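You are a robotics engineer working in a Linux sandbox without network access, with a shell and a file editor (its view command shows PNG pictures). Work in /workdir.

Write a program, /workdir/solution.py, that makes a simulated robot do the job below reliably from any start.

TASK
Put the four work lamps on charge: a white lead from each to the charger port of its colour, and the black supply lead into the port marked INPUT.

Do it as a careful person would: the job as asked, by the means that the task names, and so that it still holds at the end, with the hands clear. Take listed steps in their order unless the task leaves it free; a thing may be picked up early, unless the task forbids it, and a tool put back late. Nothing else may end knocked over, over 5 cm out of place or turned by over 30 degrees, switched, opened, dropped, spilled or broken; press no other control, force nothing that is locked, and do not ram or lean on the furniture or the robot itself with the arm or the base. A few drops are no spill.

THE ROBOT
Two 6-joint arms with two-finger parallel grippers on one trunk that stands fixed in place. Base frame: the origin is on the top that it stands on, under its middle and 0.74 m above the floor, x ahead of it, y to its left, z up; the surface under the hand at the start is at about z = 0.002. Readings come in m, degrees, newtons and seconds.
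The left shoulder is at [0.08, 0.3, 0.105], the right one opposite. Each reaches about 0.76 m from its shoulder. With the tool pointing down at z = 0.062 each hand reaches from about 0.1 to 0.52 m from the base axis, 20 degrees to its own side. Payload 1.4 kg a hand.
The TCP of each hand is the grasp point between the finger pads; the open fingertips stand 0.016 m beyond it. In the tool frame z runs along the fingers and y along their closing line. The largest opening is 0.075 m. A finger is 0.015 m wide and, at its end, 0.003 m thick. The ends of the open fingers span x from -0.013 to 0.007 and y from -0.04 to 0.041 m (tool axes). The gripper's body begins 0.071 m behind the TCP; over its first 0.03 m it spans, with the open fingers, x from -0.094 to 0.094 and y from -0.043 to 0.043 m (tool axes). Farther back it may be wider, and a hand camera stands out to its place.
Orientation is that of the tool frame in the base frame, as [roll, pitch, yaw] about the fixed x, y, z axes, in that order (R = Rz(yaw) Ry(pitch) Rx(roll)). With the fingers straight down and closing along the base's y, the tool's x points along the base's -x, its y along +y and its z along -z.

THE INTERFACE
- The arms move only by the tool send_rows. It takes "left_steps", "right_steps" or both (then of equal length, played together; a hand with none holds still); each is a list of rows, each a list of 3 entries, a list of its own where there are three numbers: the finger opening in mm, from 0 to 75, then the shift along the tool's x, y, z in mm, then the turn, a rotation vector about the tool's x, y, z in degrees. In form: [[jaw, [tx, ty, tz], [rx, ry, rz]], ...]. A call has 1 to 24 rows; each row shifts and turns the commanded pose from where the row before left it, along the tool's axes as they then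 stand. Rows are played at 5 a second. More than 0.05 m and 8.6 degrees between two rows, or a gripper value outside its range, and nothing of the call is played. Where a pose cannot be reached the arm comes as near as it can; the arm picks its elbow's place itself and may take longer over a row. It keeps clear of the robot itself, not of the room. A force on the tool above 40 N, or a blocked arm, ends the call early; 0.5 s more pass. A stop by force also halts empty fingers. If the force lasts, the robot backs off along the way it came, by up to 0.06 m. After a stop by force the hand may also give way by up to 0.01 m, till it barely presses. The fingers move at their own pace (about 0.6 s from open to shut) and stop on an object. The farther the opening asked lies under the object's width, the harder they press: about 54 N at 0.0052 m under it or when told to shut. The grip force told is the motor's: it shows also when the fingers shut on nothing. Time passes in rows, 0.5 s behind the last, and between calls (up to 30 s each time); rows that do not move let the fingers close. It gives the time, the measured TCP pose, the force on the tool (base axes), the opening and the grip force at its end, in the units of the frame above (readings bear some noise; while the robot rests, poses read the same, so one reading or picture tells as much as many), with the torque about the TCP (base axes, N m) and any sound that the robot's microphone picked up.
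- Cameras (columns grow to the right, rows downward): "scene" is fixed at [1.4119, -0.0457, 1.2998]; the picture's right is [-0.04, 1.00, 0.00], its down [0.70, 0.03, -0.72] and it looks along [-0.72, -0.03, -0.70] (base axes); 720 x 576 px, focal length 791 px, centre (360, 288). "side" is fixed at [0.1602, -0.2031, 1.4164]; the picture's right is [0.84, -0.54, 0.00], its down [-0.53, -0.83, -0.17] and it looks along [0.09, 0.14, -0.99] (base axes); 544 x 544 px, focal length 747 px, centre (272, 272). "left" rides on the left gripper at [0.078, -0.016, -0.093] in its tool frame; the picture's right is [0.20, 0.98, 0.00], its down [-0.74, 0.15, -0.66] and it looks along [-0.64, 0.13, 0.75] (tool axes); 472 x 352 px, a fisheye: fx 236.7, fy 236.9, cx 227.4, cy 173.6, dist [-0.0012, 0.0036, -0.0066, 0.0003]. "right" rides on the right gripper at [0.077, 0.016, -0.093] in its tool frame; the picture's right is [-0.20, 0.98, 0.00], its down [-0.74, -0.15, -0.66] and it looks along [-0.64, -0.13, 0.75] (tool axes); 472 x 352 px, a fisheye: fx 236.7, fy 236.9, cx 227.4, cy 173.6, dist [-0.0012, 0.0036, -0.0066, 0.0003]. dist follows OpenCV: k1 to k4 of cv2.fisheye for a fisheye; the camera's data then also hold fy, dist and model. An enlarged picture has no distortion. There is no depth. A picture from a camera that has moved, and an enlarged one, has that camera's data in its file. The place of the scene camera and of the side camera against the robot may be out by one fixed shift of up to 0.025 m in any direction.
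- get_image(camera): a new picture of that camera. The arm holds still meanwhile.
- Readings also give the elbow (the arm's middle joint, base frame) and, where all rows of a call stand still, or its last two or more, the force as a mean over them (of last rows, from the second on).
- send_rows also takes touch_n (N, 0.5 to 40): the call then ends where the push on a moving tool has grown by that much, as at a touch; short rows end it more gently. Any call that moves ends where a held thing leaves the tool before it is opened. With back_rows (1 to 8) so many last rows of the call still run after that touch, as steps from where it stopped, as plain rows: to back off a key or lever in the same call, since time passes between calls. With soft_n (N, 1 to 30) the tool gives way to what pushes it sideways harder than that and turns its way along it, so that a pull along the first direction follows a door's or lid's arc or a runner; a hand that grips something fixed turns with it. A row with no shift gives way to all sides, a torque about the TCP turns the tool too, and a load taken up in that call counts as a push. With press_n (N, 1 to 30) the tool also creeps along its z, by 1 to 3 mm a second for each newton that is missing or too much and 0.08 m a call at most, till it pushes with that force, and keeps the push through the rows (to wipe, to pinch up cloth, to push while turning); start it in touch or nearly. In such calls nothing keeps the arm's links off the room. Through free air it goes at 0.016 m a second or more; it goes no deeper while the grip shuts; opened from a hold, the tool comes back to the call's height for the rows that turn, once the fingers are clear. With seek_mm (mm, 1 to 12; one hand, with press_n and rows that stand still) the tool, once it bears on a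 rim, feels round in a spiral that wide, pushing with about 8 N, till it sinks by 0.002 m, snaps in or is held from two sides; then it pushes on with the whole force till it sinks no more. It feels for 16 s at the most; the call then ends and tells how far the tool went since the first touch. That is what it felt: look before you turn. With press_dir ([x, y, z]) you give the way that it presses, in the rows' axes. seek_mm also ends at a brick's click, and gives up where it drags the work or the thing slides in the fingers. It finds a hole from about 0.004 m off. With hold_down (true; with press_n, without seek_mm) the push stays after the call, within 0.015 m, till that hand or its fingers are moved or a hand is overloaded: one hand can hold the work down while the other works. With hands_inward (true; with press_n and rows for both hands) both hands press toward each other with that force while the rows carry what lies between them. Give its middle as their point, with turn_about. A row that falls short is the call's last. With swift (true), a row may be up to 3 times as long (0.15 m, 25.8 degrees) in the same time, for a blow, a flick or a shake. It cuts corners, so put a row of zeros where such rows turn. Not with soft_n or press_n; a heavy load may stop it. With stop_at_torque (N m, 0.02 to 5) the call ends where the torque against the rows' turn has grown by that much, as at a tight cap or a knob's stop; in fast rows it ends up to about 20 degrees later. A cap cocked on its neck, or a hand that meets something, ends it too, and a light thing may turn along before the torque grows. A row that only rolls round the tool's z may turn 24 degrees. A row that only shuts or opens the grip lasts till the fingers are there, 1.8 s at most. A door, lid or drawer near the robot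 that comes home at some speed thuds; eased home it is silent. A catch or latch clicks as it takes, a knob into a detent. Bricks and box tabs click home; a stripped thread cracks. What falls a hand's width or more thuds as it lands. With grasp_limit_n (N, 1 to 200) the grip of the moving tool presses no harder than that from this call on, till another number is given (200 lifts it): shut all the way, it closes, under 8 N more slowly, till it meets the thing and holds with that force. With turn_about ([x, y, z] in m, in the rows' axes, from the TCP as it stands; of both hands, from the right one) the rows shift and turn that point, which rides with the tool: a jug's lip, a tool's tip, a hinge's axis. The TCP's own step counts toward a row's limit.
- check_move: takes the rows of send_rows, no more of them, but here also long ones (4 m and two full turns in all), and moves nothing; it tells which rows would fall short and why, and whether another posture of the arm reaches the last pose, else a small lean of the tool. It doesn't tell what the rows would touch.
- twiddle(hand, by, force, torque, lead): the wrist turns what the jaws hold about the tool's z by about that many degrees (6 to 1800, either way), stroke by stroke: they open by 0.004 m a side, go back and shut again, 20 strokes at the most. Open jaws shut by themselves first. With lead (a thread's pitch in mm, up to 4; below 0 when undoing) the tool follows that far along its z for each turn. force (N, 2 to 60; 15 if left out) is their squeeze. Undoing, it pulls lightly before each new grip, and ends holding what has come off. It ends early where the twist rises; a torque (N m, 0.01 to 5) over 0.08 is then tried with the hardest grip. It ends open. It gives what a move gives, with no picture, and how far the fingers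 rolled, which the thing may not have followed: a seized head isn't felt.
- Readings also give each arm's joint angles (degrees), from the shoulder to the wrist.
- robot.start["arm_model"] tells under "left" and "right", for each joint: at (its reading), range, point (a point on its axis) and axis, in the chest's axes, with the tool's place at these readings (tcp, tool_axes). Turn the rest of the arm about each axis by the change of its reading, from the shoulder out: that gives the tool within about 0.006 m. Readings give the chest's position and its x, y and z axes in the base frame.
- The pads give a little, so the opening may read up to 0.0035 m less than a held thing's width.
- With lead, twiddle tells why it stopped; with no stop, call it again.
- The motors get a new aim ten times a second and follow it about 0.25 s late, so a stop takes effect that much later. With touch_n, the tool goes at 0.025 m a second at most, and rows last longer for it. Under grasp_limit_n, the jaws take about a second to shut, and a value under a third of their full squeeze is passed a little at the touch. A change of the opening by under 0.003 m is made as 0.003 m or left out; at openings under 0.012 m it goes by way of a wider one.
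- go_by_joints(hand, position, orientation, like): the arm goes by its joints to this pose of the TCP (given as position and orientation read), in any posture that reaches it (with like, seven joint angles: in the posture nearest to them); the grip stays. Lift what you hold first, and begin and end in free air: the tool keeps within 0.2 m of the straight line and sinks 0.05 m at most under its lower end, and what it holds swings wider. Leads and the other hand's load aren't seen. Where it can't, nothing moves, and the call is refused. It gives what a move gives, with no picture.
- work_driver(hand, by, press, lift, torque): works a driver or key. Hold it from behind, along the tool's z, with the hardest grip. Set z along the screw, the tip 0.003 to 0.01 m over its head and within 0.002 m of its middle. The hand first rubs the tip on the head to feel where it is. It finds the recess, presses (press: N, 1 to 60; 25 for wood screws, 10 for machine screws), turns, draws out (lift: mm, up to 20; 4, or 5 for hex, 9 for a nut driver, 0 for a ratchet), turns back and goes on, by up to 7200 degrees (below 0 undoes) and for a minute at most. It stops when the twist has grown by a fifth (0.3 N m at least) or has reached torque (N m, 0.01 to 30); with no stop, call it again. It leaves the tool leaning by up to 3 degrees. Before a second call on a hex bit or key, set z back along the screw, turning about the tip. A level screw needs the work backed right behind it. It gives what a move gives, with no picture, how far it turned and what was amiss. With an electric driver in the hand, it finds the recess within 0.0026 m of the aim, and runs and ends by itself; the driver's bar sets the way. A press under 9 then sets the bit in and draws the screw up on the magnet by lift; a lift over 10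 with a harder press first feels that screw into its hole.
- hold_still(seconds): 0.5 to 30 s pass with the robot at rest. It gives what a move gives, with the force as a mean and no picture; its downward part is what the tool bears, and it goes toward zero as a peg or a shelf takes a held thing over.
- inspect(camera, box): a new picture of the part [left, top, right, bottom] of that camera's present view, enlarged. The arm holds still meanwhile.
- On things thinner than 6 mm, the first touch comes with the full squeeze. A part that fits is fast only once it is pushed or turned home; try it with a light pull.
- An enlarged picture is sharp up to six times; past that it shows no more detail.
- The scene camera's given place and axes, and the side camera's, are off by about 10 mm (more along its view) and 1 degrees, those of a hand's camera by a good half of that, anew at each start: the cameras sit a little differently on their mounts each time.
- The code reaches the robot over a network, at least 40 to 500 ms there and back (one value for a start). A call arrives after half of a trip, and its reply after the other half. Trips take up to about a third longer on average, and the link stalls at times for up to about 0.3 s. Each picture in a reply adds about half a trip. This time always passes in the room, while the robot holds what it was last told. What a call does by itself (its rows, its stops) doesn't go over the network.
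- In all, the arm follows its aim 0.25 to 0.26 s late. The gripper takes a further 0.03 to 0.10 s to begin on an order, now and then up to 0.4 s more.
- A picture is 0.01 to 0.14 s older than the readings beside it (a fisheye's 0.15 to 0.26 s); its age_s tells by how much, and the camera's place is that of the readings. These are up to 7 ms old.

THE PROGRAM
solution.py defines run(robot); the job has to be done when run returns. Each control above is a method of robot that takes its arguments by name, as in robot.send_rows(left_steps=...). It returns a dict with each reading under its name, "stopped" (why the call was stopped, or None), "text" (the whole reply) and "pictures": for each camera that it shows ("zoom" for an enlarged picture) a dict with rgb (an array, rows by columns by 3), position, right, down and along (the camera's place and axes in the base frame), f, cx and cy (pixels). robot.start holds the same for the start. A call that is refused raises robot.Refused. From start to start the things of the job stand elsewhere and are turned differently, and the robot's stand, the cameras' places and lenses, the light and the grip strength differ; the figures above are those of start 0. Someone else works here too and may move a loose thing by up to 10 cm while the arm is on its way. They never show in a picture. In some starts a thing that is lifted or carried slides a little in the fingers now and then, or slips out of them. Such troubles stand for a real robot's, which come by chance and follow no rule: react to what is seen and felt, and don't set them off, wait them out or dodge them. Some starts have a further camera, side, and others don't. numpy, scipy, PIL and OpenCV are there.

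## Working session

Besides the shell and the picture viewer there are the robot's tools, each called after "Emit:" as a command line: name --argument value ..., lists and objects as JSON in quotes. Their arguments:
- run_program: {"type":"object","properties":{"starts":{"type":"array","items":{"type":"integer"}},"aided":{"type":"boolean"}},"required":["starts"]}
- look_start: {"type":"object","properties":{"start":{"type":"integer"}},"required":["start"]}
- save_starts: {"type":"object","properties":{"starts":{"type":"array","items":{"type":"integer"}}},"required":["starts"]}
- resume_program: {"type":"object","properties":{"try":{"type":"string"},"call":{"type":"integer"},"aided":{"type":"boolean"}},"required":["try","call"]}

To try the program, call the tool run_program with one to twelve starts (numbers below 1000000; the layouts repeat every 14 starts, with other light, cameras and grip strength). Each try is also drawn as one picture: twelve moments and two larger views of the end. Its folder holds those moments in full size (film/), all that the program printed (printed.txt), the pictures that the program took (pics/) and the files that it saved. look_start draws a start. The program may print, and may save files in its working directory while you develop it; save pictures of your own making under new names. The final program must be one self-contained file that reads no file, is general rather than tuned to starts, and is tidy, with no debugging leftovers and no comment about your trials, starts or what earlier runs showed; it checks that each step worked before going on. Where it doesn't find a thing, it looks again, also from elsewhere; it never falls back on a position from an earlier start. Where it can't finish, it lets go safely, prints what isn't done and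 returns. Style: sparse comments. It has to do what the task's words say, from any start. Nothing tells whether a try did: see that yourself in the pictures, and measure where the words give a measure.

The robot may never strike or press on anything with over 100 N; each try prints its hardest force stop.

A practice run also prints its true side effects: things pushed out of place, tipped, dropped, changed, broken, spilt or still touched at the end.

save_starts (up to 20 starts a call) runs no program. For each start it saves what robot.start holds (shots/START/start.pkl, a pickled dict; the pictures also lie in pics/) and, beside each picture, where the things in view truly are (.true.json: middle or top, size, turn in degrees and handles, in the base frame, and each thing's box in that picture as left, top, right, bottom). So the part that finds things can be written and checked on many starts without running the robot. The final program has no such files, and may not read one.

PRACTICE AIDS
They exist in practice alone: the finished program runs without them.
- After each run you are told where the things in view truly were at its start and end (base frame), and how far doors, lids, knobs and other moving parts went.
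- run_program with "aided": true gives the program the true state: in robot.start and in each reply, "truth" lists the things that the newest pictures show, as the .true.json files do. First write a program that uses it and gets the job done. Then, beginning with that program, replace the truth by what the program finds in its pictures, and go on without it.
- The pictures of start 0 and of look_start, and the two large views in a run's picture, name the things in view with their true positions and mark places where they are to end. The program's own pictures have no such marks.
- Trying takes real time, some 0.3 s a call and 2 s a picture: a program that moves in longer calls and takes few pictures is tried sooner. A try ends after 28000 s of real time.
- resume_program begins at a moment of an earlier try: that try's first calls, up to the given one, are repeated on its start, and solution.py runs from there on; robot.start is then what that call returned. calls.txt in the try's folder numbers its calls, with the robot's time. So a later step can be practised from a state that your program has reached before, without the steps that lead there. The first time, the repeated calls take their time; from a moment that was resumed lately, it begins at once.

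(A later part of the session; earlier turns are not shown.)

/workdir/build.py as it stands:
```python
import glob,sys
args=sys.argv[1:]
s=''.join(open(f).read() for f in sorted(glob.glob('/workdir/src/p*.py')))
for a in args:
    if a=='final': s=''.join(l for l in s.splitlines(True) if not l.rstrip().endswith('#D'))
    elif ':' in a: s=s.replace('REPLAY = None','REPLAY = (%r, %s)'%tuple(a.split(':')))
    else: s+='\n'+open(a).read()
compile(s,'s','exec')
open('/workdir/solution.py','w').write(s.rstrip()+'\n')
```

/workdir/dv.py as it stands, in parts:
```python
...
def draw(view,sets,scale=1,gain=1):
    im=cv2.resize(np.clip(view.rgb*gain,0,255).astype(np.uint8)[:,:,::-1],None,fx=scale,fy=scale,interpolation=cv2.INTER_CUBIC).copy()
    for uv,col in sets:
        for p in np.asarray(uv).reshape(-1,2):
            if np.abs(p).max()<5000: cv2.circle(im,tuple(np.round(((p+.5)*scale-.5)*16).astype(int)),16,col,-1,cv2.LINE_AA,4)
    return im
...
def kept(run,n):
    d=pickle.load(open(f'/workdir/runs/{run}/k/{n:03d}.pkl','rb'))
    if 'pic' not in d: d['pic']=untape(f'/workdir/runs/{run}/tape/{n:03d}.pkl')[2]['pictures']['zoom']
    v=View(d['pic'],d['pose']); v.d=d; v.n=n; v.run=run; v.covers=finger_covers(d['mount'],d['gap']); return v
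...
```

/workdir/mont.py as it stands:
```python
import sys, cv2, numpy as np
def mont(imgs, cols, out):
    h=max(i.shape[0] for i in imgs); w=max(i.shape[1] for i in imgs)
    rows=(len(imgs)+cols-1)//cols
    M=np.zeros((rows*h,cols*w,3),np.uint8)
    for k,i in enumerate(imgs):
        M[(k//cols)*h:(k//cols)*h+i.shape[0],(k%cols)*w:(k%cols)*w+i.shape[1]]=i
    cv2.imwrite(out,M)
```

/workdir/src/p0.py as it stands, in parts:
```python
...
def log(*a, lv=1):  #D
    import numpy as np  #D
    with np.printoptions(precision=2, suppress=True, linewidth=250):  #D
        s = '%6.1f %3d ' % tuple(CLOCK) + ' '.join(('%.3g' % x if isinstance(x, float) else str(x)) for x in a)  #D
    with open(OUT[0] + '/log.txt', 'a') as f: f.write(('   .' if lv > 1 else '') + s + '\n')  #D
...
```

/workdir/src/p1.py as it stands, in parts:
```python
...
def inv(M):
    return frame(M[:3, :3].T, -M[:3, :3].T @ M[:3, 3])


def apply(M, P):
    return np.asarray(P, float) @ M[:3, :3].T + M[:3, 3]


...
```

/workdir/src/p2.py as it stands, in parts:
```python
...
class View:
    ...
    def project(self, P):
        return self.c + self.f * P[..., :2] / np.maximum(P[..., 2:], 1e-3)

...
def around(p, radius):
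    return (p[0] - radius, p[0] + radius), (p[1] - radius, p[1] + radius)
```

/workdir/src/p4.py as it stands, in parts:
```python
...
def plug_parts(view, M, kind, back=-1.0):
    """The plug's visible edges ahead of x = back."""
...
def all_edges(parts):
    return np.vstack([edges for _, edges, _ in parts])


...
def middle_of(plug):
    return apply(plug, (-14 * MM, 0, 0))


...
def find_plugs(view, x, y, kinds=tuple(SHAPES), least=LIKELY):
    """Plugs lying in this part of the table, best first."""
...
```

```bash
cd /workdir && cat src/p8.py
```

```text
# ---------------------------------------------------------------- knowing the table

class Lamp:
    def __init__(self, colour, pose):
        self.colour, self.pose, self.backed = colour, pose, None


class Port:
    """A socket on a lamp, or on the charger at y mm from its middle."""

    def __init__(self, name, kind, holder, y=None, lamp=None):
        self.name, self.kind, self.holder, self.y, self.lamp = name, kind, holder, y, lamp
        self.plug, self.home, self.failures = None, False, 0

    @property
    def pose(self):
        return self.holder.pose @ (LAMP_PORT if self.y is None else shift(y=self.y * MM) @ CHARGER_PORT)

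    def plug_at(self, depth, y=0.0, z=0.0):
        """The pose of a plug whose tip is so many mm inside."""
        return self.pose @ shift(depth * MM - SHAPES[self.kind].reach, y * MM, z * MM)


class Charger:
    def __init__(self, pose, colours):
        self.pose, self.colours = pose, colours


class Table:
    """What is known of the things on the table, and the looking that keeps it true."""

    def __init__(self, robot):
        self.arms = {side: Arm(robot, side) for side in ("right", "left")}
        self.busy = None
        self.charger, self.lamps, self.rails, self.ports = None, {}, {}, []
        self.plugs, self.stale = [], True

    def use(self, side):
        """Gives an arm, with the other one out of its way."""
        if self.busy and self.busy.side != side:
            self.busy.travel(self.busy.park)
        self.busy = self.arms[side]
        return self.busy

    def side_of(self, pose):
        return "left" if pose[1, 3] > self.charger.pose[1, 3] else "right"

    def overview(self, side, x, y, z=0.15, yaw=0.0):
        """A wide picture from above, and the ranges of x and y that it covers."""
        arm = self.use(side)
        arm.jaw = 75
        arm.travel(down_at(x, y, z, yaw))
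        ground = frame(yawed(yaw), (x, y + 0.02 * np.sign(arm.park[1, 3]), 0))
        view = arm.look(patch(ground, (-85, 140), (-125, 125), 10))
        corners = patch(ground, (-100, 180), (-170, 170))
        return arm, view, tuple(zip(corners.min(0)[:2], corners.max(0)[:2]))

    def find_the_charger(self):
        for side, x, y in (("right", 0.26, -0.15), ("right", 0.24, -0.07), ("right", 0.28, -0.23),
                           ("right", 0.21, -0.15), ("left", 0.26, 0.05), ("left", 0.26, 0.2), ("right", 0.26, -0.35)):
            arm, view, area = self.overview(side, x, y, 0.14)
            pose, colours = find_charger(view, label_rows(view, *area, 4))
            if colours:
                self.charger = Charger(arm.trim(view, pose), colours)
                log("charger", P3(self.charger.pose), colours)  #D
                return
        raise Stuck("the charger was not found")

    def find_the_lamps(self):
        """Looks along the row, then behind and in front of it, until all lamps and both rails are known."""
        middle = self.charger.pose[1, 3]
        row = [(side, x, middle + sign * y, 0.15, 0.0) for x, spacing in ((0.22, (0.15, 0.29)), (0.25, (0.22, 0.35)))
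               for side, sign in (("right", -1), ("left", 1)) for y in spacing]
        behind = [(side, x, sign * y, 0.15, -1.1 * sign) for x, y in ((0.12, 0.07), (0.15, 0.12))
                  for side, sign in (("left", 1), ("right", -1))]
        front = [("left" if y > 0 else "right", 0.31, y, 0.15, 0.0) for y in middle + np.arange(0.35, -0.36, -0.14)]
        for stand in row[:4] + behind[:1] + row[4:] + behind[1:] + front:
            arm, view, area = self.overview(*stand)
            found = find_lamps(view, *area)
            if found:
                before = view.pose
                arm.trim(view, min((pose for _, pose in found), key=lambda M: dist(M[:3, 3], before[:3, 3])))
            for colour, pose in found:
                lamp = self.lamps.setdefault(colour, Lamp(colour, None))
                if lamp.pose is None:
                    lamp.pose = level(view.pose @ inv(before) @ pose, TOP_Z)
                    log("lamp", colour, P3(lamp.pose))  #D
            if arm.side not in self.rails and stand in row:
                self.note_rail(arm.side, view)
            known = [lamp.colour for lamp in self.lamps.values() if lamp.pose is not None]
            if set(known) >= set(self.charger.colours) and len(self.rails) == 2:
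                return
        raise Stuck("not all lamps and rails were found")

    def note_rail(self, side, view):
        x, y = self.charger.pose[:2, 3]
        sign = 1 if side == "left" else -1
        rail = find_rail(view, (x - 0.12, x), sorted((y + sign * 0.09, y + sign * 0.45)))
        if rail:
            front, inner = rail[0], rail[1 if sign > 0 else 2]
            if view.sees(apply(inv(view.pose), (front - 0.008, inner - sign * 0.012, RAIL_Z))):
                self.rails[side] = (front, inner)
                log("rail", side, np.array(rail) / MM)  #D

    def sight(self, arm, holder, y=0, trim=False):
        """Measures a lamp, or the charger round its port at y, from where the arm stands."""
        for wide in (0, 25):
            if holder is self.charger:
                span = max(-84, y - 84) - wide, min(84, y + 84) + wide
                view = arm.look(patch(holder.pose, (-14 - wide, 14 + wide), span))
                x, middle = holder.pose[:2, 3]
                rows = label_rows(view, (x - 0.05, x + 0.05), (middle - 0.12, middle + 0.12), 2)
                pose = find_charger(view, itertools.chain([holder.pose], rows), holder.colours)[0]
            else:
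                view = arm.look(patch(holder.pose, (-36 - wide, 36 + wide), (-46 - wide, 46 + wide)))
                pose = fit_lamp(view, beside(holder.pose))
                if pose is None:
                    pose = dict(find_lamps(view, *around(holder.pose[:3, 3], 0.1))).get(holder.colour)
            if pose is not None:
                holder.pose = arm.trim(view, pose) if trim else pose
                return
        raise Stuck("it is not to be seen where it stood")

    def sight_port(self, arm, port, trim=False):
        self.sight(arm, port.holder, port.y or 0, trim)

    def visit(self, lamp):
        """Looks at a lamp from close by, and searches for it if it is gone; gives the arm that is there."""
        for _ in range(2):
            arm = self.use(self.side_of(lamp.pose))
            x, y = lamp.pose[:2, 3]
            arm.jaw = 75
            if x > self.rails[arm.side][0]:
                arm.travel(down_at(x + 0.045, y, 0.1))
            else:
                arm.travel(shift(z=0.055) @ self.lamp_grip(arm, lamp.pose))
            try:
                self.sight(arm, lamp, trim=True)
                log("visit", lamp.colour, P3(lamp.pose))  #D
                return arm
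            except Stuck:
                last, lamp.pose = lamp.pose, None
                try:
                    self.find_the_lamps()
                finally:
                    lamp.pose = last if lamp.pose is None else lamp.pose
        raise Stuck(f"the {lamp.colour} lamp cannot be made out")

    @staticmethod
    def lamp_grip(arm, pose, aside=0.0):
        """The fingers lie on its front and back, with their tips above the height of a rail."""
        yaw = heading(pose) - np.sign(arm.park[1, 3]) * np.pi / 2
        return down_at(*pose[:2, 3], RAIL_Z + 4 * MM + TIP_Z, yaw) @ shift(aside)

    def solids(self):
        solids = [block(self.charger.pose, (-70, 13), (-85, 85), (-52, 0))]
        return solids + [block(lamp.pose, (-35, 35), (-42, 42), (-52, 0)) for lamp in self.lamps.values()]

    def plugs_in(self, view, x, y, kinds=tuple(SHAPES), least=LIKELY):
        """The loose plugs in a picture, without what only looks like one on a lamp, the charger or a port."""
        found, covers = find_plugs(view, x, y, kinds, least), list(view.covers)
        for solid in self.solids() + [block(port.pose, (-34, 0), (-15, 15), (-4, 4)) for port in self.ports if port.plug]:
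            view.hide(solid)
        found = [plug for plug in found if view.sees(apply(inv(view.pose) @ plug.pose, (-20 * MM, 0, 0)))]
        view.covers = covers
        return found

    def loose(self):
        if self.stale:
            self.stale = False
            self.scan()
        return [plug for plug in self.plugs if all(port.plug is not plug for port in self.ports)]

    def scan(self):
        """Finds all loose plugs, and by their cords which of them belong together."""
        wanted = {kind: sum(port.kind == kind and not port.plug for port in self.ports) for kind in SHAPES}
        low, high = self.rails["right"][1] - 0.18, self.rails["left"][1] + 0.17
        sightings, gaps, same = [], {}, {}
        for x, z, ys in ((0.3, 0.15, np.linspace(low, high, 7)), (0.22, 0.15, np.linspace(high, low, 6)),
                         (0.36, 0.12, np.linspace(low - 0.05, high + 0.05, 8))):
            for y in ys:
                _, view, area = self.overview("left" if y > 0 else "right", x, y, z)
                found = self.plugs_in(view, *area)
                log("scan", int(y / MM), *("%s %s %.2f" % (p.kind, P3(p.pose), p.merit) for p in found), lv=2)  #D
                sightings += [(plug, view) for plug in found]
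                if {"round", "flat"} <= {plug.kind for plug in found}:
                    gaps.update(cord_gaps(view, [plug for plug in found if plug.kind != "black"]))
                same = merged(sightings)
                best = [plug for kind in SHAPES for plug in
                        [p for p in dict.fromkeys(same.values()) if p.kind == kind][:wanted[kind]]]
                sure = len(best) == sum(wanted.values()) and all(plug.merit > LIKELY + 0.06 for plug in best)
                if sure and x != 0.3:
                    break
            if sure:
                break
        known = self.recognise(best)
        self.pair([(known.get(same[a]), known.get(same[b]), gap) for (a, b), gap in gaps.items()])
        for p in self.loose(): log("plug", p.kind, P3(p.pose), p.merit, P3(p.mate.pose) if p.mate else "")  #D

    def recognise(self, found):
        """Tells which known plug each found one is, taking it that as few as possible have moved."""
        known = {plug: plug for plug in found}
        for kind in SHAPES:
            old, new = ([plug for plug in plugs if plug.kind == kind] for plugs in (self.loose(), found))
            for a, b in matches(old, new, lambda a, b: np.sqrt(max(dist(a.place, b.place), 0.015))):
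                a.pose, a.merit, known[b] = b.pose, b.merit, a
        self.plugs += [plug for plug in found if known[plug] is plug]
        return known

    def pair(self, gaps):
        loose = self.loose()
        free = [plug for plug in loose if plug.mate is None or plug.mate in loose]

        def cost(a, b):
            gap = min([gap for c, d, gap in gaps if (c, d) == (a, b)] + [110])
            return gap + 500 * dist(a.place, b.place) + 20 * dist(a.pose[:2, 0], b.pose[:2, 0]) - 60 * (a.mate is b)

        pairs = matches(*([plug for plug in free if plug.kind == kind] for kind in ("round", "flat")), cost)
        log("pair", [round(cost(a, b)) for a, b in pairs])  #D
        for plug in free:
            plug.mate = None
        for a, b in pairs:
            a.mate, b.mate = b, a

    def socket(self, lamp):
        return next(port for port in self.ports if port.holder is lamp)

    def refind(self, arm, plug):
        """Looks at a plug from above; if it is no longer near where it lay, all plugs are searched anew."""
        others = [other for other in self.loose() if other.kind == plug.kind and other is not plug]
        yaw = np.clip(wrap(heading(plug.pose) - np.pi), -0.6, 0.6)
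        arm.jaw = 75
        for dx, dy, radius, least in ((0.02, 0, 60, LIKELY), (0.05, 0, 60, LIKELY), (0.03, 0.025, 90, LIKELY - 0.07)):
            arm.travel(down_at(*plug.place, SAFE_Z, yaw) @ shift(-dx, dy))
            view = arm.look(patch(shift(*plug.place), (-radius, radius), (-radius, radius), 7))
            kinds = ["black"] if plug.kind == "black" else ["flat", "round"]
            for seen in self.plugs_in(view, *around(plug.place, (radius + 15) * MM), kinds, least):
                limit = min([(radius - 20) * MM] + [dist(seen.place, other.place) for other in others])
                if seen.kind == plug.kind and dist(seen.place, plug.place) < limit:
                    log("refind", plug.kind, P3(plug.pose), "->", P3(seen.pose), seen.merit)  #D
                    plug.pose = seen.pose
                    return
        self.stale = True
        raise Stuck("a plug is not where it lay")


def matches(these, those, cost):
    table = np.reshape([cost(a, b) for a in these for b in those], (len(these), len(those)))
    return [(these[i], those[j]) for i, j in zip(*optimize.linear_sum_assignment(table))]


def merged(sightings):
    """Maps each sighting of a plug to the best sighting of the same plug, best first."""
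    same, best = {}, []
    for plug, view in sorted(sightings, key=lambda s: -s[0].merit - 0.12 * (s[0].kind == "flat")):
        twins = [other for other, seen_in in best if seen_in is not view
                 and dist(other.place, plug.place) < (0.042 if other.kind == plug.kind else 0.018)]
        same[plug] = twins[0] if twins else plug
        if not twins:
            best.append((plug, view))
    return same
```

```bash
cd /workdir && sed -n 1,280p src/p9.py
```

```text
# ---------------------------------------------------------------- the job

TWISTS = [(-0.33, 0, 0), (0, 0, 0), (0.33, 0, 0), (0, 0, 0)]
ROCKS = [(0, 0, 0.04), (0, 0, -0.04), (0, 0.04, 0), (0, -0.04, 0), (0.04, 0, 0), (-0.04, 0, 0), (0, 0, 0)]
HOME_DEPTH, SEATED_DEPTH, FIRM_DEPTH = 8.7, 7.6, 2.8
# Where a plug lies in the tool frame when the fingers stand behind it, upright or leaning.
BEHIND = [shift(7.2 * MM, 0, TIP_Z - 12 * MM) @ pitched(pitch) @ frame(rotv(EX * roll)) @ shift(28 * MM) @ HELD
          for roll in (0, 0.22, -0.22, 0.43, -0.43) for pitch in (-0.06, 0.06)]


class Job(Table):
    def __init__(self, robot):
        super().__init__(robot)
        self.held, self.grasp, self.trouble = None, None, None

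    # ---- lamps: each has to stand against a rail, within a lead's length of its port

    def slot(self, lamp):
        """Where a lamp belongs: the lamps on a rail stand in the order of their ports."""
        side = self.side_of(lamp.pose)
        sign, (front, inner) = 1 if side == "left" else -1, self.rails[side]
        row = [other for other in self.lamps.values() if self.side_of(other.pose) == side]
        row.sort(key=lambda other: sign * self.charger.colours.index(other.colour))
        return np.array([front + 0.035, inner + sign * (0.042 + 0.1 * row.index(lamp))])

    def in_row(self, lamp):
        dx, dy = lamp.pose[:2, 3] - self.slot(lamp)
        outward = dy if self.side_of(lamp.pose) == "left" else -dy
        return -0.015 < dx < 0.05 and -0.04 < outward < 0.03 and abs(heading(lamp.pose)) < 0.6

    def still_backed(self, lamp):
        return (lamp.backed is not None and dist(lamp.pose[:2, 3], lamp.backed[:2, 3]) < 0.014
                and abs(heading(lamp.pose) - heading(lamp.backed)) < 0.12)

    def settle(self, lamp):
        for _ in range(5):
            arm = self.visit(lamp)
            if self.still_backed(lamp) or (self.socket(lamp).plug and self.in_row(lamp)):
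                return
            if self.in_row(lamp):
                self.square(arm, lamp)
            elif not self.clear(self.slot(lamp)):
                self.carry(arm, lamp)
        raise Stuck(f"the {lamp.colour} lamp would not stand against its rail")

    def square(self, arm, lamp):
        """Pushes a lamp back against its rail with the two open fingers."""
        x, y = apply(lamp.pose, (35 * MM, 0, 0))[:2]
        stop = self.slot(lamp)[0] + 0.035
        start = x + 0.022 + 0.032 * abs(np.sin(heading(lamp.pose)))

        def at(x, z=0.033):
            return down_at(x, y, z) @ pitched(0.14)

        arm.jaw = 56
        arm.travel(at(start))
        arm.move(at(stop - 0.014), step=0.006, free=False)
        log("pushed", arm.pose[:3, 3] / MM, arm.force)  #D
        arm.move(at(stop + 0.025), at(stop + 0.03, SAFE_Z), step=0.02, free=False)
        lamp.pose = shift(stop - 0.035, y, TOP_Z)
        self.visit(lamp)
        if abs(lamp.pose[0, 3] + 0.035 - stop) < 0.012 and abs(heading(lamp.pose)) < 0.15:
            lamp.backed = lamp.pose

    def clear(self, slot):
        """Takes plugs out of a lamp's place; tells whether there were any."""
        inside = [plug for plug in self.loose() if (np.abs(plug.place - slot - (0.01, 0)) < (0.065, 0.056)).all()]
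        for plug in sorted(inside, key=lambda plug: -abs(plug.place[1] - self.charger.pose[1, 3])):
            self.shove(plug, plug.place + (0.11, 0))
        return bool(inside)

    def free_grip(self, arm, lamp):
        """How far off its middle a lamp has to be gripped for the arm to stay clear of the robot's body."""
        for play, aside in itertools.product((5 * MM, 0), (0, 0.013, -0.013, 0.024)):
            grip = self.lamp_grip(arm, lamp.pose, aside)
            poses = [grip @ shift(x * play, y * play, play) for x, y in ((1, 0), (0, 1), (-1, 0), (0, -1))]
            if arm.allows([arm.joints(pose)[0] for pose in poses]):
                return aside
        raise Stuck(f"the {lamp.colour} lamp is out of reach")

    def straddle(self, arm, lamp):
        """Lowers the open fingers round a lamp; they have little play, so it goes by stages."""
        aside = self.free_grip(arm, lamp)
        arm.jaw = 75
        arm.travel(shift(z=0.04) @ self.lamp_grip(arm, lamp.pose, aside))
        for attempt in range(12):
            self.sight(arm, lamp, trim=attempt < 2)
            grip = self.lamp_grip(arm, lamp.pose, aside)
            miss, height = np.abs(offset(grip, arm.pose)[4:]) / MM
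            log("over lamp", aside, S6(offset(grip, arm.pose)), arm.force)  #D
            if height < 4:
                return
            goal = 0 if height < 12 else 9 if height < 22 and miss < 1 else 19
            arm.move(shift(z=goal * MM) @ grip, step=0.006, free=goal > 9)
        raise Stuck("the fingers did not get round the lamp")

    def carry(self, arm, lamp):
        goal = self.slot(lamp) + (0.012, 0)
        for other in self.lamps.values():
            dx, dy = goal - other.pose[:2, 3]
            if other is not lamp and abs(dx) < 0.08 and abs(dy) < 0.1:
                if abs(dy) < 0.07:
                    raise Stuck(f"the {other.colour} lamp is in the way")
                goal[1] += np.sign(dy) * (0.1 - abs(dy))
        self.straddle(arm, lamp)
        hold = inv(arm.pose) @ lamp.pose
        arm.grip(0)
        if not 0.062 < arm.gap < 0.074:
            raise Stuck("the lamp is not in the fingers")
        self.held, self.grasp, lamp.backed = lamp, hold, None
        target = shift(*goal, TOP_Z) @ inv(hold)
        arm.move(shift(z=0.068) @ arm.pose, shift(z=0.068) @ target, step=0.02, free=False)
        lamp.pose = arm.pose @ hold
        self.sight(arm, lamp)
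        log("carried", P3(lamp.pose), S6(offset(hold, inv(arm.pose) @ lamp.pose)), arm.force, arm.gap)  #D
        target = shift(*goal, TOP_Z) @ inv(lamp.pose) @ arm.pose
        arm.move(shift(z=0.04) @ target, step=0.01)
        arm.move(shift(z=0.008) @ target, shift(z=-0.003) @ target, step=0.008, free=False)
        lamp.pose = shift(*goal, TOP_Z)
        arm.grip(75)
        self.held = None
        arm.move(shift(z=0.04) @ arm.pose, step=0.01, free=False)

    # ---- taking plugs

    @staticmethod
    def plug_grip(plug, height=0.0):
        """The fingers lean with a plug whose tail is lifted."""
        middle = plug.pose @ shift(-GRIP_BACK)
        lean = pitched(np.clip(-np.arcsin(middle[2, 0]), -0.1, 0.22))
        return level(middle, middle[2, 3] + height) @ lean @ shift(GRIP_BACK) @ inv(usual_hold(plug.kind))

    def any_grip(self, arm, plug, height=0.0):
        """A grip that the arm reaches: upright if it can, else leaning or from the other side."""
        grip = self.plug_grip(plug, height)
        for pose in (grip, grip @ frame(yawed(np.pi), (6 * MM, 0, 0))):
            pose = arm.leant(pose)
            if pose is not None:
                return pose
        raise Stuck("a plug lies out of reach")

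    def hover(self, arm, plug):
        """Brings the open fingers just over a plug, and measures it from there."""
        arm.jaw = SHAPES[plug.kind].width / MM + 11
        arm.travel(self.any_grip(arm, plug, 0.02))
        for attempt in range(4):
            view = arm.look(patch(plug.pose, (-40, 18), (-17, 17)))
            for solid in self.solids():
                view.hide(solid)
            pose, share = fit_close(view, plug)
            log("hover", S6(offset(np.eye(4), inv(arm.pose) @ pose @ HELD)), pose[2, 3] / MM, share, np.degrees(-pose[2, 0]))  #D
            if share < 0.5:
                if attempt:
                    raise Stuck("a plug cannot be made out")
                return
            plug.pose = pose
            if abs(offset(self.any_grip(arm, plug), arm.pose)[4]) < 2.5 * MM:
                return
            arm.move(self.any_grip(arm, plug, 0.016), step=0.01)

    def pick(self, arm, plug):
        """Lifts a plug. The fingers narrow above the height of a cord, so as to pinch none that lies beside it."""
        self.refind(arm, plug)
        self.hover(arm, plug)
        grip = self.any_grip(arm, plug)
        for _ in range(3):
            arm.move(shift(z=7.3 * MM) @ grip, step=0.008)
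            log("snug", (arm.pose[:3, 3] - grip[:3, 3]) / MM)  #D
            if abs(arm.pose[2, 3] - grip[2, 3] - 7.3 * MM) < 1.3 * MM:
                break
        arm.grip(SHAPES[plug.kind].width / MM + 1.2)
        arm.move(shift(z=-5 * MM) @ grip, step=0.008, free=False)
        arm.grip(0)
        log("gap", arm.gap / MM, arm.force, (arm.pose[:3, 3] - grip[:3, 3]) / MM)  #D
        if arm.gap < 0.0055:
            raise Stuck("the fingers missed a plug")
        self.held, self.grasp = plug, inv(shift(z=arm.pose[2, 3] - grip[2, 3]) @ grip) @ plug.pose
        arm.move(shift(z=0.012) @ arm.pose, self.any_grip(arm, plug, 0.055), step=0.012, free=False)

    def hold_of(self, arm, guess, droop=0.33):
        """Measures how the plug sits in the fingers; None unless it sits well enough to be pushed in."""
        kind = self.held.kind
        if arm.gap < 0.004:
            raise Stuck("a plug slipped out")
        view = arm.look(patch(arm.pose @ guess, (-20, 18), (-14, 14)))
        for solid in self.solids():
            view.hide(solid[4:])
        hold, share = fit_held(view, arm.mount, kind, guess, 0.003)
        off = offset(usual_hold(kind) @ shift(-GRIP_BACK), hold @ shift(-GRIP_BACK))
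        log("hold", kind, S6(off), share, arm.gap / MM)  #D
        good = (share > 0.6 and abs(arm.gap + 1.5 * MM - SHAPES[kind].width) < 1.5 * MM
                and abs(off[3]) < 6 * MM and -2.8 * MM < off[5] < 8 * MM and -0.14 < off[1] < droop)
        return hold if good else None

    def lay(self, arm, taker, near, lane=(0, 0)):
        """Puts the held plug on a bare spot near a place, off a lane of y, where the taker can pick it up well."""
        plug = self.held
        low, high = self.rails["right"][1] - 0.2, self.rails["left"][1] + 0.2
        places = np.stack(np.meshgrid(np.arange(0.31, 0.385, 0.01), np.arange(low, high, 0.01)), -1).reshape(-1, 2)
        places = places[(places[:, 1] <= lane[0]) | (places[:, 1] >= lane[1])]
        for user in {arm, taker}:
            places = places[dist(places, user.points[0, :2]) < 0.415]
        near = places[np.argmin(dist(places, near))]
        places = places[dist(places, near) < 0.06]
        arm.travel(down_at(near[0] + 0.035, near[1], 0.1))
        view = arm.look(patch(shift(*near), (-90, 70), (-90, 90)))
        cost = 3 * clutter(view, places) + 2 * dist(places, near)
        place = places[np.argmin(cost)]
        log("lay", near / MM, place / MM, cost.min())  #D
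        middle = shift(*place, TABLE_Z + SHAPES[plug.kind].height / 2)
        for turn in sorted(np.linspace(-np.pi, np.pi, 21), key=abs):
            plug.pose = middle @ frame(yawed(np.pi + turn)) @ shift(GRIP_BACK)
            pose = plug.pose @ inv(self.grasp)
            if arm.reaches(pose, 0.004):
                break
        arm.travel(shift(z=0.015) @ pose)
        arm.move(pose, step=0.008, free=False)
        arm.grip(SHAPES[plug.kind].width / MM + 11)
        self.held = None
        arm.rise()

    def nearest_arm(self, plug):
        return min(self.arms.values(), key=lambda arm: dist(arm.points[0, :2], plug.place))

    def shove(self, plug, near, lane=(0, 0)):
        """Moves a plug out of the way."""
        arm = self.use(self.nearest_arm(plug).side)
        self.pick(arm, plug)
        self.lay(arm, arm, near, lane)

    def fetch(self, arm, plug):
        """Gets a plug well into this arm's fingers, by way of the other arm or a second grip if need be."""
        for droop in (0.14, 0.2, 0.3, 0.3):
            taker = self.use((arm if arm.reaches(self.plug_grip(plug)) else self.nearest_arm(plug)).side)
            self.pick(taker, plug)
            upright = (np.abs(offset(usual_hold(plug.kind), self.grasp)[:3]) < (0.1, droop, 0.1)).all()
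            hold = self.hold_of(arm, self.grasp, droop) if taker is arm and upright else None
            if hold is not None:
                return hold
            self.lay(taker, arm, plug.place)
        raise Stuck("a plug could not be gripped well")

    # ---- plugging in

    def tip(self, arm, port, hold):
        """Looks at the port; gives the held tip's depth in it and its miss sideways and upward, in mm."""
        try:
            self.sight_port(arm, port)
        except Stuck:
            log("blind")  #D
            if not port.plug:
                raise
        off = offset(port.pose, arm.pose @ hold @ shift(SHAPES[port.kind].reach))
        log("tip", S6(off), "F", arm.force, "site", port.holder.pose[:3, 3] / MM, np.degrees(logr(port.holder.pose[:3, :3])), lv=2)  #D
        return off[3:] / MM

    def line_up(self, arm, port, hold, bias):
        """Brings the tip just in front of the hole; gives the hold as it is there."""
        hold = self.hold_of(arm, hold)
        if hold is None:
            raise Stuck("a plug shifted in the fingers")
        for depth in (-14, -6):
            self.tip(arm, port, hold)
            arm.move(port.plug_at(depth, *bias) @ inv(hold), step=0.006)
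        for _ in range(5):
            tip = self.tip(arm, port, hold)
            if tip[0] > -3.5 and dist(tip[1:], bias) < 0.75:
                break
            arm.move(port.plug_at(-2, *bias) @ inv(hold), step=0.006)
        log("lined up", tip)  #D
        return hold

    def insert(self, arm, port, hold):
        miss = arm.travel(down_at(port.pose[0, 3] + 0.05, port.pose[1, 3], SAFE_Z))
        self.sight_port(arm, port, trim=True)
        if port.y is None and not self.still_backed(port.holder):
            raise Stuck("the lamp has been moved")
        ready = port.plug_at(-24) @ inv(hold)
        if min(miss, arm.move(shift(0.002, z=0.02) @ ready, ready)) > 0.012:
            raise Stuck("a cord holds the plug back")
```

```bash
cd /workdir && sed -n 281,560p src/p9.py; cat t63.py
```

```text
        for bias in ((0, 0), (0, 0.8), (0, -0.8)):
            hold = self.line_up(arm, port, hold, bias)
            port.plug = self.held
            with contextlib.suppress(Stuck):
                arm.move(port.plug_at(7, *bias) @ inv(hold), step=0.004, free=False)
            if self.press(arm, port, hold):
                return self.let_go(arm, port)
            port.plug = None
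            arm.move(port.plug_at(-24) @ inv(hold), step=0.008, free=False)
        raise Stuck("a plug did not find its hole")

    @staticmethod
    def push(arm, port, hold, tip, force, turn):
        """One push, with as much of the force and of the turn as the arm can give there; gives that force or 0."""
        pivot = port.plug_at(tip[0] + 1, *(tip[1:] if tip[0] > 1.2 else (0, 0))) @ shift(7 * MM)
        forces = (force, force - 3) if turn.any() else np.arange(force, 2, -1.5)
        for part, force in itertools.product((1, 0.5) if turn.any() else (0,), forces):
            plug = pivot @ frame(rotv(part * turn)) @ shift(-7 * MM)
            if arm.bear(plug @ inv(hold), force * port.pose[:3, 0], plug[:3, 3]):
                return force
        return 0

    def press(self, arm, port, hold):
        """Pushes ever harder, twisting or rocking a tight plug, until it is home; tells whether it went in at all."""
        wiggles = itertools.cycle(ROCKS if port.kind == "flat" else TWISTS)
        force, tight, settled, snapped = 5 if self.held else 8, False, 0, False
        tip = self.tip(arm, port, hold)
        for _ in range(24):
            if self.held and arm.gap < 0.004:
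                break
            turn = np.array(next(wiggles) if tight and not settled else (0, 0, 0), float)
            given = self.push(arm, port, hold, tip, force, turn)
            if not given and turn.any():
                continue
            tight |= given < force
            force = force if turn.any() else given
            snapped |= "snap" in arm.heard
            before, tip = tip[0], self.tip(arm, port, hold)
            log("push", "%.0f" % given, turn, tip, arm.force)  #D
            if not given or (force >= 11 and tip[0] < 1.2):
                break
            if snapped or tip[0] > HOME_DEPTH:
                settled += 1
                if not turn.any() and (snapped and tip[0] > HOME_DEPTH or settled > 2):
                    break
            if tip[0] - before < (0.5 if tight else 1.6):
                force = min(force + 3, given + 4.5, 32)
                tight |= force > (14 if port.kind != "flat" else 17 if self.held else 23)
                if tight and not settled and port.kind == "flat" and self.held and tip[0] > FIRM_DEPTH + 0.7:
                    break
        arm.relax()
        arm.adrift = True
        return snapped or tip[0] > 2

    def let_go(self, arm, port):
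        self.held, port.plug.pose = None, port.plug_at(HOME_DEPTH)
        arm.grip(SHAPES[port.kind].width / MM + 8)
        arm.move(shift(z=0.025) @ arm.pose, step=0.008, free=False)

    def depth_in(self, arm, port):
        """How deep a plug sits in the port, in mm, or None if there is none."""
        arm.jaw = 70
        yaw = np.clip(wrap(heading(port.pose) - np.pi), -1.0, 1.0)
        seen = False
        for back, aside in ((0.045, 0), (0.06, 0.015), (0.035, -0.015)):
            arm.travel(down_at(*apply(port.pose, (-back, aside, 0))[:2], SAFE_Z, yaw))
            with contextlib.suppress(Stuck):
                self.sight_port(arm, port, trim=True)
                view, seen = arm.look(patch(port.pose, (-48, 12), (-22, 22))), True
                depth, share = fit_seated(view, port.pose, port.kind)
                log("seated", port.name, depth, share)  #D
                if share > 0.5 and (depth > SEATED_DEPTH or aside):
                    return depth
        if not seen:
            raise Stuck("a port cannot be made out")
        return None

    def descend(self, arm, port, depth, hold):
        for height in (28, 21, 0):
            self.sight_port(arm, port)
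            arm.move(port.plug_at(depth, 0, height) @ inv(hold), step=0.006, free=height > 0)

    def push_again(self, arm, port, depth):
        arm.jaw = SHAPES[port.kind].width / MM + 10
        self.descend(arm, port, depth, usual_hold(port.kind))
        arm.grip(0)
        self.sight_port(arm, port)
        self.held, self.grasp = port.plug, inv(arm.pose) @ port.plug_at(depth)
        self.press(arm, port, self.grasp)
        self.let_go(arm, port)

    @staticmethod
    def stance(arm, port, depth):
        """How the hand has to lean behind a plug to push it hardest."""
        plug = port.plug_at(depth)
        for force, hold in itertools.product(np.arange(28.5, 17, -1.5), BEHIND):
            if arm.allows([arm.leaning(plug @ inv(hold), force * port.pose[:3, 0], plug[:3, 3])]):
                log("stance", force, [hold is h for h in BEHIND].index(True))  #D
                return hold
        return BEHIND[0]

    def push_from_behind(self, arm, port, depth):
        """A gripped flat plug can jam; pushed by its back, with the fingers astride the cord, it does not."""
        hold = self.stance(arm, port, depth)
        arm.jaw = 16
        self.descend(arm, port, depth - 4, BEHIND[0])
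        arm.grip(8)
        for back in (3, 0.5):
            self.sight_port(arm, port)
            arm.move(port.plug_at(depth - back) @ inv(hold), step=0.006, free=False)
        self.press(arm, port, hold)
        arm.jaw = 14
        arm.move(port.plug_at(depth - 3) @ inv(BEHIND[0]), step=0.008, free=False)

    def confirm(self, port):
        """Looks whether a plug is home, and pushes it again until it is."""
        port.home = False
        for _ in range(3):
            arm = self.visit(port.holder) if port.y is None else self.use(self.arm_for(port).side)
            depth = self.depth_in(arm, port)
            if depth is None:
                port.plug.pose, port.plug = level(port.plug_at(-40), TABLE_Z + 5 * MM), None
                raise Stuck("a plug has come out")
            if depth >= SEATED_DEPTH:
                port.home = True
                return
            push = self.push_from_behind if port.kind == "flat" and depth > FIRM_DEPTH else self.push_again
            push(arm, port, depth)
        raise Stuck("a plug will not go home")

    def plug_for(self, port):
        """The lamps get the leads in the order in which both lie along the table."""
        plugs = [plug for plug in self.loose() if plug.kind == port.kind]
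        if port.lamp:
            plugs = [plug for plug in plugs if plug is self.socket(port.lamp).plug.mate]
        elif port.kind == "round":
            taken = [p for p in self.ports if p.lamp and p.plug]
            plugs = ([p.plug.mate for p in taken if p.lamp is port.holder]
                     or [plug for plug in plugs if plug.mate and all(p.plug is not plug.mate for p in taken)])
            plugs.sort(key=lambda plug: plug.place[1])
            empty = [p for p in self.ports if p.kind == "round" and not p.plug]
            if len(plugs) == len(empty):
                return plugs[sorted(empty, key=lambda p: p.pose[1, 3]).index(port)]
        return min(plugs, key=lambda plug: dist(plug.place, port.pose[:2, 3]), default=None)

    def lane(self, port):
        """The range of y over which the cord will lie once the port is filled."""
        ends = [port.pose[1, 3], (self.socket(port.lamp) if port.lamp else port).pose[1, 3]]
        return min(ends) - 0.034, max(ends) + 0.034

    def in_the_way(self, port):
        """Plugs that would end under this port's cord, where the fingers would catch it with them."""
        low, high = self.lane(port)
        own = self.plug_for(port)
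        return [plug for plug in self.loose() if plug is not own and low < plug.place[1] < high]

    def arm_for(self, port, plug=None):
        if port.y is None:
            return self.arms[self.side_of(port.holder.pose)]
        tool = level(port.pose, port.pose[2, 3]) @ inv(usual_hold(port.kind))
        able = [arm for arm in self.arms.values() if arm.reaches(shift(0.02) @ tool, 0.025)]
        if not able:
            raise Stuck("the port is out of reach")
        return min(able, key=lambda arm: dist(arm.points[0], tool[:3, 3])
                   + (plug is not None and not arm.reaches(self.plug_grip(plug))))

    def serve(self, port):
        log("SERVE", port.name)  #D
        if port.plug:
            return self.confirm(port)
        if port.kind != "black":
            self.settle(port.lamp or port.holder)
        plug = self.plug_for(port)
        if plug is None:
            self.stale = True
            raise Stuck("its plug was not found")
        for other in self.in_the_way(port) if port.failures < 3 else []:
            low, high = self.lane(port)
            toward = other.mate.place[1] if other.mate not in (plug, None) else self.charger.pose[1, 3]
            y = high + 0.025 if toward > (low + high) / 2 else low - 0.025
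            self.shove(other, (0.31, y), (low - 0.012, high + 0.012))
        arm = self.arm_for(port, plug)
        self.insert(arm, port, self.fetch(arm, plug))
        self.confirm(port)

    # ---- the whole

    def put_down(self):
        arm, held = self.busy, self.held
        arm.relax()
        if isinstance(held, Plug) and all(port.plug is not held for port in self.ports):
            origin, held.pose = held.place, level(arm.pose @ self.grasp, TABLE_Z + 5 * MM)
            if arm.gap > 0.004:
                if arm.pose[0, 3] < self.charger.pose[0, 3] + 0.06 and 0.025 < arm.pose[2, 3] < 0.06:
                    arm.move(shift(0.022) @ arm.pose, step=0.008, free=False)
                self.lay(arm, arm, origin)
        elif isinstance(held, Lamp):
            held.pose = level(arm.pose @ self.grasp, TOP_Z)
            if arm.gap > 0.05:
                arm.move(shift(z=-0.003) @ held.pose @ inv(self.grasp), step=0.008, free=False)
        self.withdraw()

    def withdraw(self):
        self.held = None
        self.busy.grip(min(75, self.busy.gap / MM + 10))
        self.busy.rise()

    def attempt(self, step, *args):
        """Tells whether a step came through; if not, the hand is left empty and in free air."""
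        for tries, task in enumerate((lambda: step(*args), self.put_down, self.put_down, self.withdraw)):
            try:
                task()
                return tries == 0
            except Exception as trouble:
                log("TROUBLE" if isinstance(trouble, Stuck) else "TROUBLE CRASH " + traceback.format_exc(), step.__name__, trouble, "/".join(f.name for f in traceback.extract_tb(trouble.__traceback__)[2:]))  #D
                self.trouble = trouble
        return False

    def survey(self):
        for side in self.arms:
            self.use(side).calibrate()
        self.find_the_charger()
        self.find_the_lamps()
        self.ports = [Port("INPUT", "black", self.charger, 0)]
        middle = self.charger.pose[1, 3]
        for lamp in sorted(self.lamps.values(), key=lambda l: (l.pose[1, 3] > middle, abs(self.slot(l)[1] - middle))):
            y = LABELS[self.charger.colours.index(lamp.colour)]
            self.ports += [Port(f"{lamp.colour} lamp", "round", lamp),
                           Port(f"{lamp.colour} port", "flat", self.charger, y, lamp)]

    def fill(self):
        """Serves the ports, first those whose cords will cover no loose plug."""
        while True:
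            ready = [port for port in self.ports if not port.home and port.failures < 6
                     and (port.lamp is None or self.socket(port.lamp).plug)]
            if not ready:
                return
            self.attempt(self.loose)
            port = min(ready, key=lambda port: (port.failures > 2, not port.plug and bool(self.in_the_way(port))))
            port.failures += not self.attempt(self.serve, port)

    def work(self):
        self.survey()
        middle = self.charger.pose[1, 3]
        for lamp in sorted(self.lamps.values(), key=lambda l: (not self.in_row(l), -abs(self.slot(l)[1] - middle))):
            self.attempt(self.settle, lamp)
        for _ in range(3):
            self.fill()
            filled = sorted((port for port in self.ports if port.home), key=lambda port: -port.pose[1, 3])
            if all([self.attempt(self.confirm, port) for port in filled]):
                return
        self.fill()


def run(robot):
    robot = Tape(robot)  #D
    job = Job(robot)
    job.attempt(job.work)
    job.attempt(job.busy.travel, job.busy.park)
    undone = [port.name for port in job.ports if not port.home]
    log("END", undone)  #D
    if undone or not job.ports:
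        print(f"Not plugged in: {', '.join(undone) or 'anything'} (last trouble: {job.trouble})")
from dv import *
import re
for run in sorted(glob.glob('runs/02[3-6]_start*')+glob.glob('runs/03*_start*')):
    run=run[5:]; L=open('runs/%s/log.txt'%run).read()
    for m in re.finditer(r'(\d+) refind black \((\S+) (\S+) (\S+), (\S+)\) -> \((\S+) (\S+) (\S+), (\S+)\) (\S+)',L):
        v=kept(run,int(m[1])); p=np.array([float(m[6])+14,float(m[7])])/1000
        best=[]
        for kind,guess in plug_guesses(v,*around(p,0.03),['black']):
            if likeness(v,guess,kind)>0.1:
                for d in (-6,0,6):
                    pose,share=fit_plug(v,guess@shift(d*MM),kind); best.append((share+likeness(v,pose,kind),share,P3(pose),likeness(v,guess,kind)))
        b=max(best); f=find_plugs(v,*around(p,0.075),['black'],0.4)
        print(run,m[1],'flat merit %.2f share %.2f alike %.2f'%(b[0]/2,b[1],b[0]-b[1]),b[2],'| now',[(P3(x.pose),round(float(x.merit),2)) for x in f])
```

```bash
cd /workdir && python build.py && time python t63.py 2>&1 | tail -40; cat dv.py; cat t27.py t28.py
```

```text
024_start38 104 flat merit 0.84 share 0.84 alike 0.84 (296 -155 6, 175) | now [('(296 -155 6, 175)', 0.83)]
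025_start28 105 flat merit 0.61 share 0.63 alike 0.59 (305 -77 5, -178) | now [('(305 -77 6, -178)', 0.6), ('(291 -75 6, 170)', 0.44)]
025_start29 82 flat merit 0.73 share 0.79 alike 0.68 (307 -139 7, -180) | now [('(307 -139 7, -180)', 0.73)]
025_start32 135 flat merit 0.51 share 0.36 alike 0.65 (284 -172 6, -179) | now [('(287 -174 -5, 180)', 0.68)]
025_start34 102 flat merit 0.70 share 0.59 alike 0.80 (301 -139 8, -171) | now [('(301 -139 8, -171)', 0.7), ('(398 -120 7, 24)', 0.44)]
025_start36 80 flat merit 0.66 share 0.47 alike 0.85 (280 -92 8, -179) | now [('(284 -93 2, 177)', 0.73)]
025_start39 100 flat merit 0.89 share 0.90 alike 0.88 (271 -133 5, 170) | now [('(271 -133 5, 170)', 0.89)]
025_start40 80 flat merit 0.63 share 0.51 alike 0.74 (265 -96 7, -174) | now [('(266 -96 5, -173)', 0.65)]
025_start41 102 flat merit 0.70 share 0.71 alike 0.70 (278 -99 5, 178) | now [('(278 -99 5, 178)', 0.7)]
026_start32 141 flat merit 0.47 share 0.24 alike 0.71 (282 -167 6, 162) | now [('(282 -167 6, 162)', 0.47)]
026_start32 161 flat merit 0.56 share 0.33 alike 0.78 (285 -168 7, 171) | now [('(285 -169 6, 180)', 0.69)]
026_start40 80 flat merit 0.69 share 0.57 alike 0.82 (264 -94 6, -174) | now [('(267 -93 8, -174)', 0.65)]
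026_start45 80 flat merit 0.76 share 0.76 alike 0.75 (317 -79 2, 177) | now [('(317 -79 2, 177)', 0.76)]
026_start54 80 flat merit 0.57 share 0.41 alike 0.73 (267 -95 6, -180) | now [('(266 -94 12, -177)', 0.61)]
030_start17 80 flat merit 0.80 share 0.82 alike 0.79 (315 -80 6, 177) | now [('(315 -80 6, 177)', 0.8)]
030_start17 97 flat merit 0.60 share 0.38 alike 0.83 (288 -90 7, 177) | now [('(290 -90 2, 176)', 0.62)]
031_start17 82 flat merit 0.83 share 0.83 alike 0.82 (314 -78 7, 177) | now [('(314 -78 7, 177)', 0.83)]
031_start19 104 flat merit 0.55 share 0.37 alike 0.72 (281 -73 5, -178) | now [('(273 -71 17, 180)', 0.69)]
031_start19 128 flat merit 0.63 share 0.44 alike 0.81 (289 -72 9, -177) | now [('(289 -73 7, 180)', 0.65)]
031_start22 82 flat merit 0.63 share 0.44 alike 0.82 (285 -93 5, 179) | now [('(284 -93 7, 179)', 0.67)]
031_start22 93 flat merit 0.78 share 0.90 alike 0.67 (285 -90 6, 173) | now [('(285 -90 6, 173)', 0.78)]
031_start40 80 flat merit 0.68 share 0.58 alike 0.78 (267 -93 8, -174) | now [('(266 -96 1, -174)', 0.69)]
import sys, json, pickle, glob, os, importlib, types
import numpy as np, cv2
np.set_printoptions(precision=2,suppress=True,linewidth=200)
exec(compile(''.join(open(f).read() for f in sorted(glob.glob('/workdir/src/p*.py'))),'sol','exec'))
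from mont import mont
def loadpic(path):
    path=path.replace('.png','')
    d=json.load(open(path+'.json')); d['rgb']=cv2.imread(path+'.png')[:,:,::-1].copy(); return d
def oldpic(p):
    return dict(rgb=p.rgb,f=p.K[0,0],cx=p.K[0,2],cy=p.K[1,2],right=p.T[:3,0],down=p.T[:3,1],along=p.T[:3,2],position=p.T[:3,3])
def draw(view,sets,scale=1,gain=1):
    im=cv2.resize(np.clip(view.rgb*gain,0,255).astype(np.uint8)[:,:,::-1],None,fx=scale,fy=scale,interpolation=cv2.INTER_CUBIC).copy()
    for uv,col in sets:
        for p in np.asarray(uv).reshape(-1,2):
            if np.abs(p).max()<5000: cv2.circle(im,tuple(np.round(((p+.5)*scale-.5)*16).astype(int)),16,col,-1,cv2.LINE_AA,4)
    return im
def show6(x): return np.r_[np.degrees(x[:3]),x[3:]*1000]
def kept(run,n):
    d=pickle.load(open(f'/workdir/runs/{run}/k/{n:03d}.pkl','rb'))
    if 'pic' not in d: d['pic']=untape(f'/workdir/runs/{run}/tape/{n:03d}.pkl')[2]['pictures']['zoom']
    v=View(d['pic'],d['pose']); v.d=d; v.n=n; v.run=run; v.covers=finger_covers(d['mount'],d['gap']); return v
def allkept(run): return [kept(run,int(os.path.basename(f)[:-4])) for f in sorted(glob.glob(f'/workdir/runs/{run}/k/*.pkl'))]
OUT[0]='/tmp'
def u8(a): return np.clip(a,0,255).astype(np.uint8)[:,:,::-1].copy()
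SURV=[r[5+9:] for r in sorted(glob.glob('/workdir/runs/019_start*')+glob.glob('/workdir/runs/020_start*'),key=lambda r:r[-2:])]
def sview(run,n):
    v=kept(run,n); m=pickle.load(open('/workdir/mounts.pkl','rb'))[run,v.d['side']]
    v.pose=v.pose@inv(v.d['mount'])@m; v.covers=finger_covers(m,v.d['gap']); return v
def truth(start):
    T={}
    for f in glob.glob('/workdir/shots/%d/pics/*.true.json'%(start%14)):
        for t in json.load(open(f))['things']: T[t['name'],tuple(t['centre'])]=t
    return list(T.values())
KIND={'white flat plug':'flat','white round plug':'round'}
def true_plugs(start):
    return [(KIND.get(t['name'],'black'),np.array(t['centre']),np.radians(t['yaw']+90)) for t in truth(start) if 'plug' in t['name']]
from dv import *
from multiprocessing import Pool
cv2.setNumThreads(1)
def job(a):
    run,n=a; v=sview(run,n); c=v.pose[:3,3]; t=time.time()
    F=find_plugs(v,(max(0.15,c[0]-0.01),min(0.5,c[0]+0.27)),(c[1]-0.2,c[1]+0.2))
    return run,n,[(p.merit,p.kind,p.pose) for p in F],time.time()-t
if __name__=='__main__':
    R=Pool(2).map(job,[(r,n) for r in SURV for n in(7,13,15,25,27)])
    pickle.dump(R,open('fp.pkl','wb'))
from dv import *
R=pickle.load(open('fp.pkl','rb')); bad=[]; good=[]; miss=[]
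#(sys.argv[1]) if len(sys.argv)>1 else pickle.load(open('w.pkl','rb'))
def crop(v,M,txt,kind=None):
    P=apply(inv(v.pose),middle_of(M)); uv=v.project(P); s=v.f/np.linalg.norm(P)*0.05
    im=draw(v,[(v.project(apply(inv(v.pose)@M,all_edges(plug_parts(v,inv(v.pose)@M,kind))[::3,:3])),(0,255,0))] if kind else [],2)
    im=cv2.resize(cv2.getRectSubPix(im,(int(4*s),int(4*s)),tuple(map(float,2*uv))),(150,150),interpolation=cv2.INTER_AREA); cv2.putText(im,txt,(2,12),0,.4,(0,255,255),1); return im
for run,n,F0,t in R:
    v=sview(run,n); T=true_plugs(int(run[-2:])); hit=set(); F=[]
    F=F0
    for m,k,M in F:
        d=[dist(apply(M,(-.0135,0,0))[:2],c[:2]) for _,c,_ in T]; i=int(np.argmin(d))
        ok=d[i]<0.038 and T[i][0]==k and abs(wrap(heading(M)-T[i][2]))<0.3
        if ok: hit.add(i); good.append((m,k,d[i]))
        else: bad.append((m,crop(v,M,'%s/%d %s %.2f'%(run[-2:],n,k,m),k)))
    for i,(k,c,a) in enumerate(T):
        M=frame(yawed(a),c)@shift(.0135); P=apply(inv(v.pose),patch(M,(-55,28),(-25,25)))
        if i not in hit and v.sees(P).all() and v.sees(apply(inv(v.pose),c)) and c[0]-v.pose[0,3]<0.24 and abs(c[1]-v.pose[1,3])<.17: miss.append(crop(v,M,'MISS %s/%d %s'%(run[-2:],n,k)))
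print('good',len(good),'bad',len(bad),'miss',len(miss),'time',np.mean([r[3] for r in R]))
for k in SHAPES: print(k,np.percentile([g[0] for g in good if g[1]==k],[0,5,25,50,95]))
mont([b[1] for b in sorted(bad,key=lambda b:-b[0])[:20]]+miss[:20],10,'v/a.png')
real	0m24.145s
user	0m23.984s
sys	0m0.392s
```

```bash
cd /workdir && cat > t64.py <<'EOF'
from dv import *
import re
ims=[]
for run in sorted(glob.glob('runs/02[5-6]_start*')+glob.glob('runs/03*_start*')):
    run=run[5:]; L=open('runs/%s/log.txt'%run).read()
    for m in re.finditer(r'(\d+) refind black \((\S+) (\S+) (\S+), (\S+)\) -> \((\S+) (\S+) (\S+), (\S+)\) (\S+)',L):
        v=kept(run,int(m[1])); p=np.array([float(m[6])+14,float(m[7])])/1000
        f=find_plugs(v,*around(p,0.04),['black'],0.3)
        if not f: continue
        M=f[0].pose; P=apply(inv(v.pose),middle_of(M)); uv=v.project(P); s=v.f/np.linalg.norm(P)*0.035
        im=draw(v,[(v.project(apply(inv(v.pose)@M,all_edges(plug_parts(v,inv(v.pose)@M,'black'))[::4,:3])),(0,255,0))],2,1.6)
        im=cv2.resize(cv2.getRectSubPix(im,(int(4*s),int(4*s)),tuple(map(float,2*uv))),(280,280),interpolation=cv2.INTER_AREA); cv2.putText(im,'%s/%s %.2f z%.0f'%(run,m[1],f[0].merit,M[2,3]*1000),(2,12),0,.4,(0,255,255),1); ims.append(im)
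mont(ims[:20],5,'v/a.png')
EOF
python t64.py
```

```text
(no output)
```

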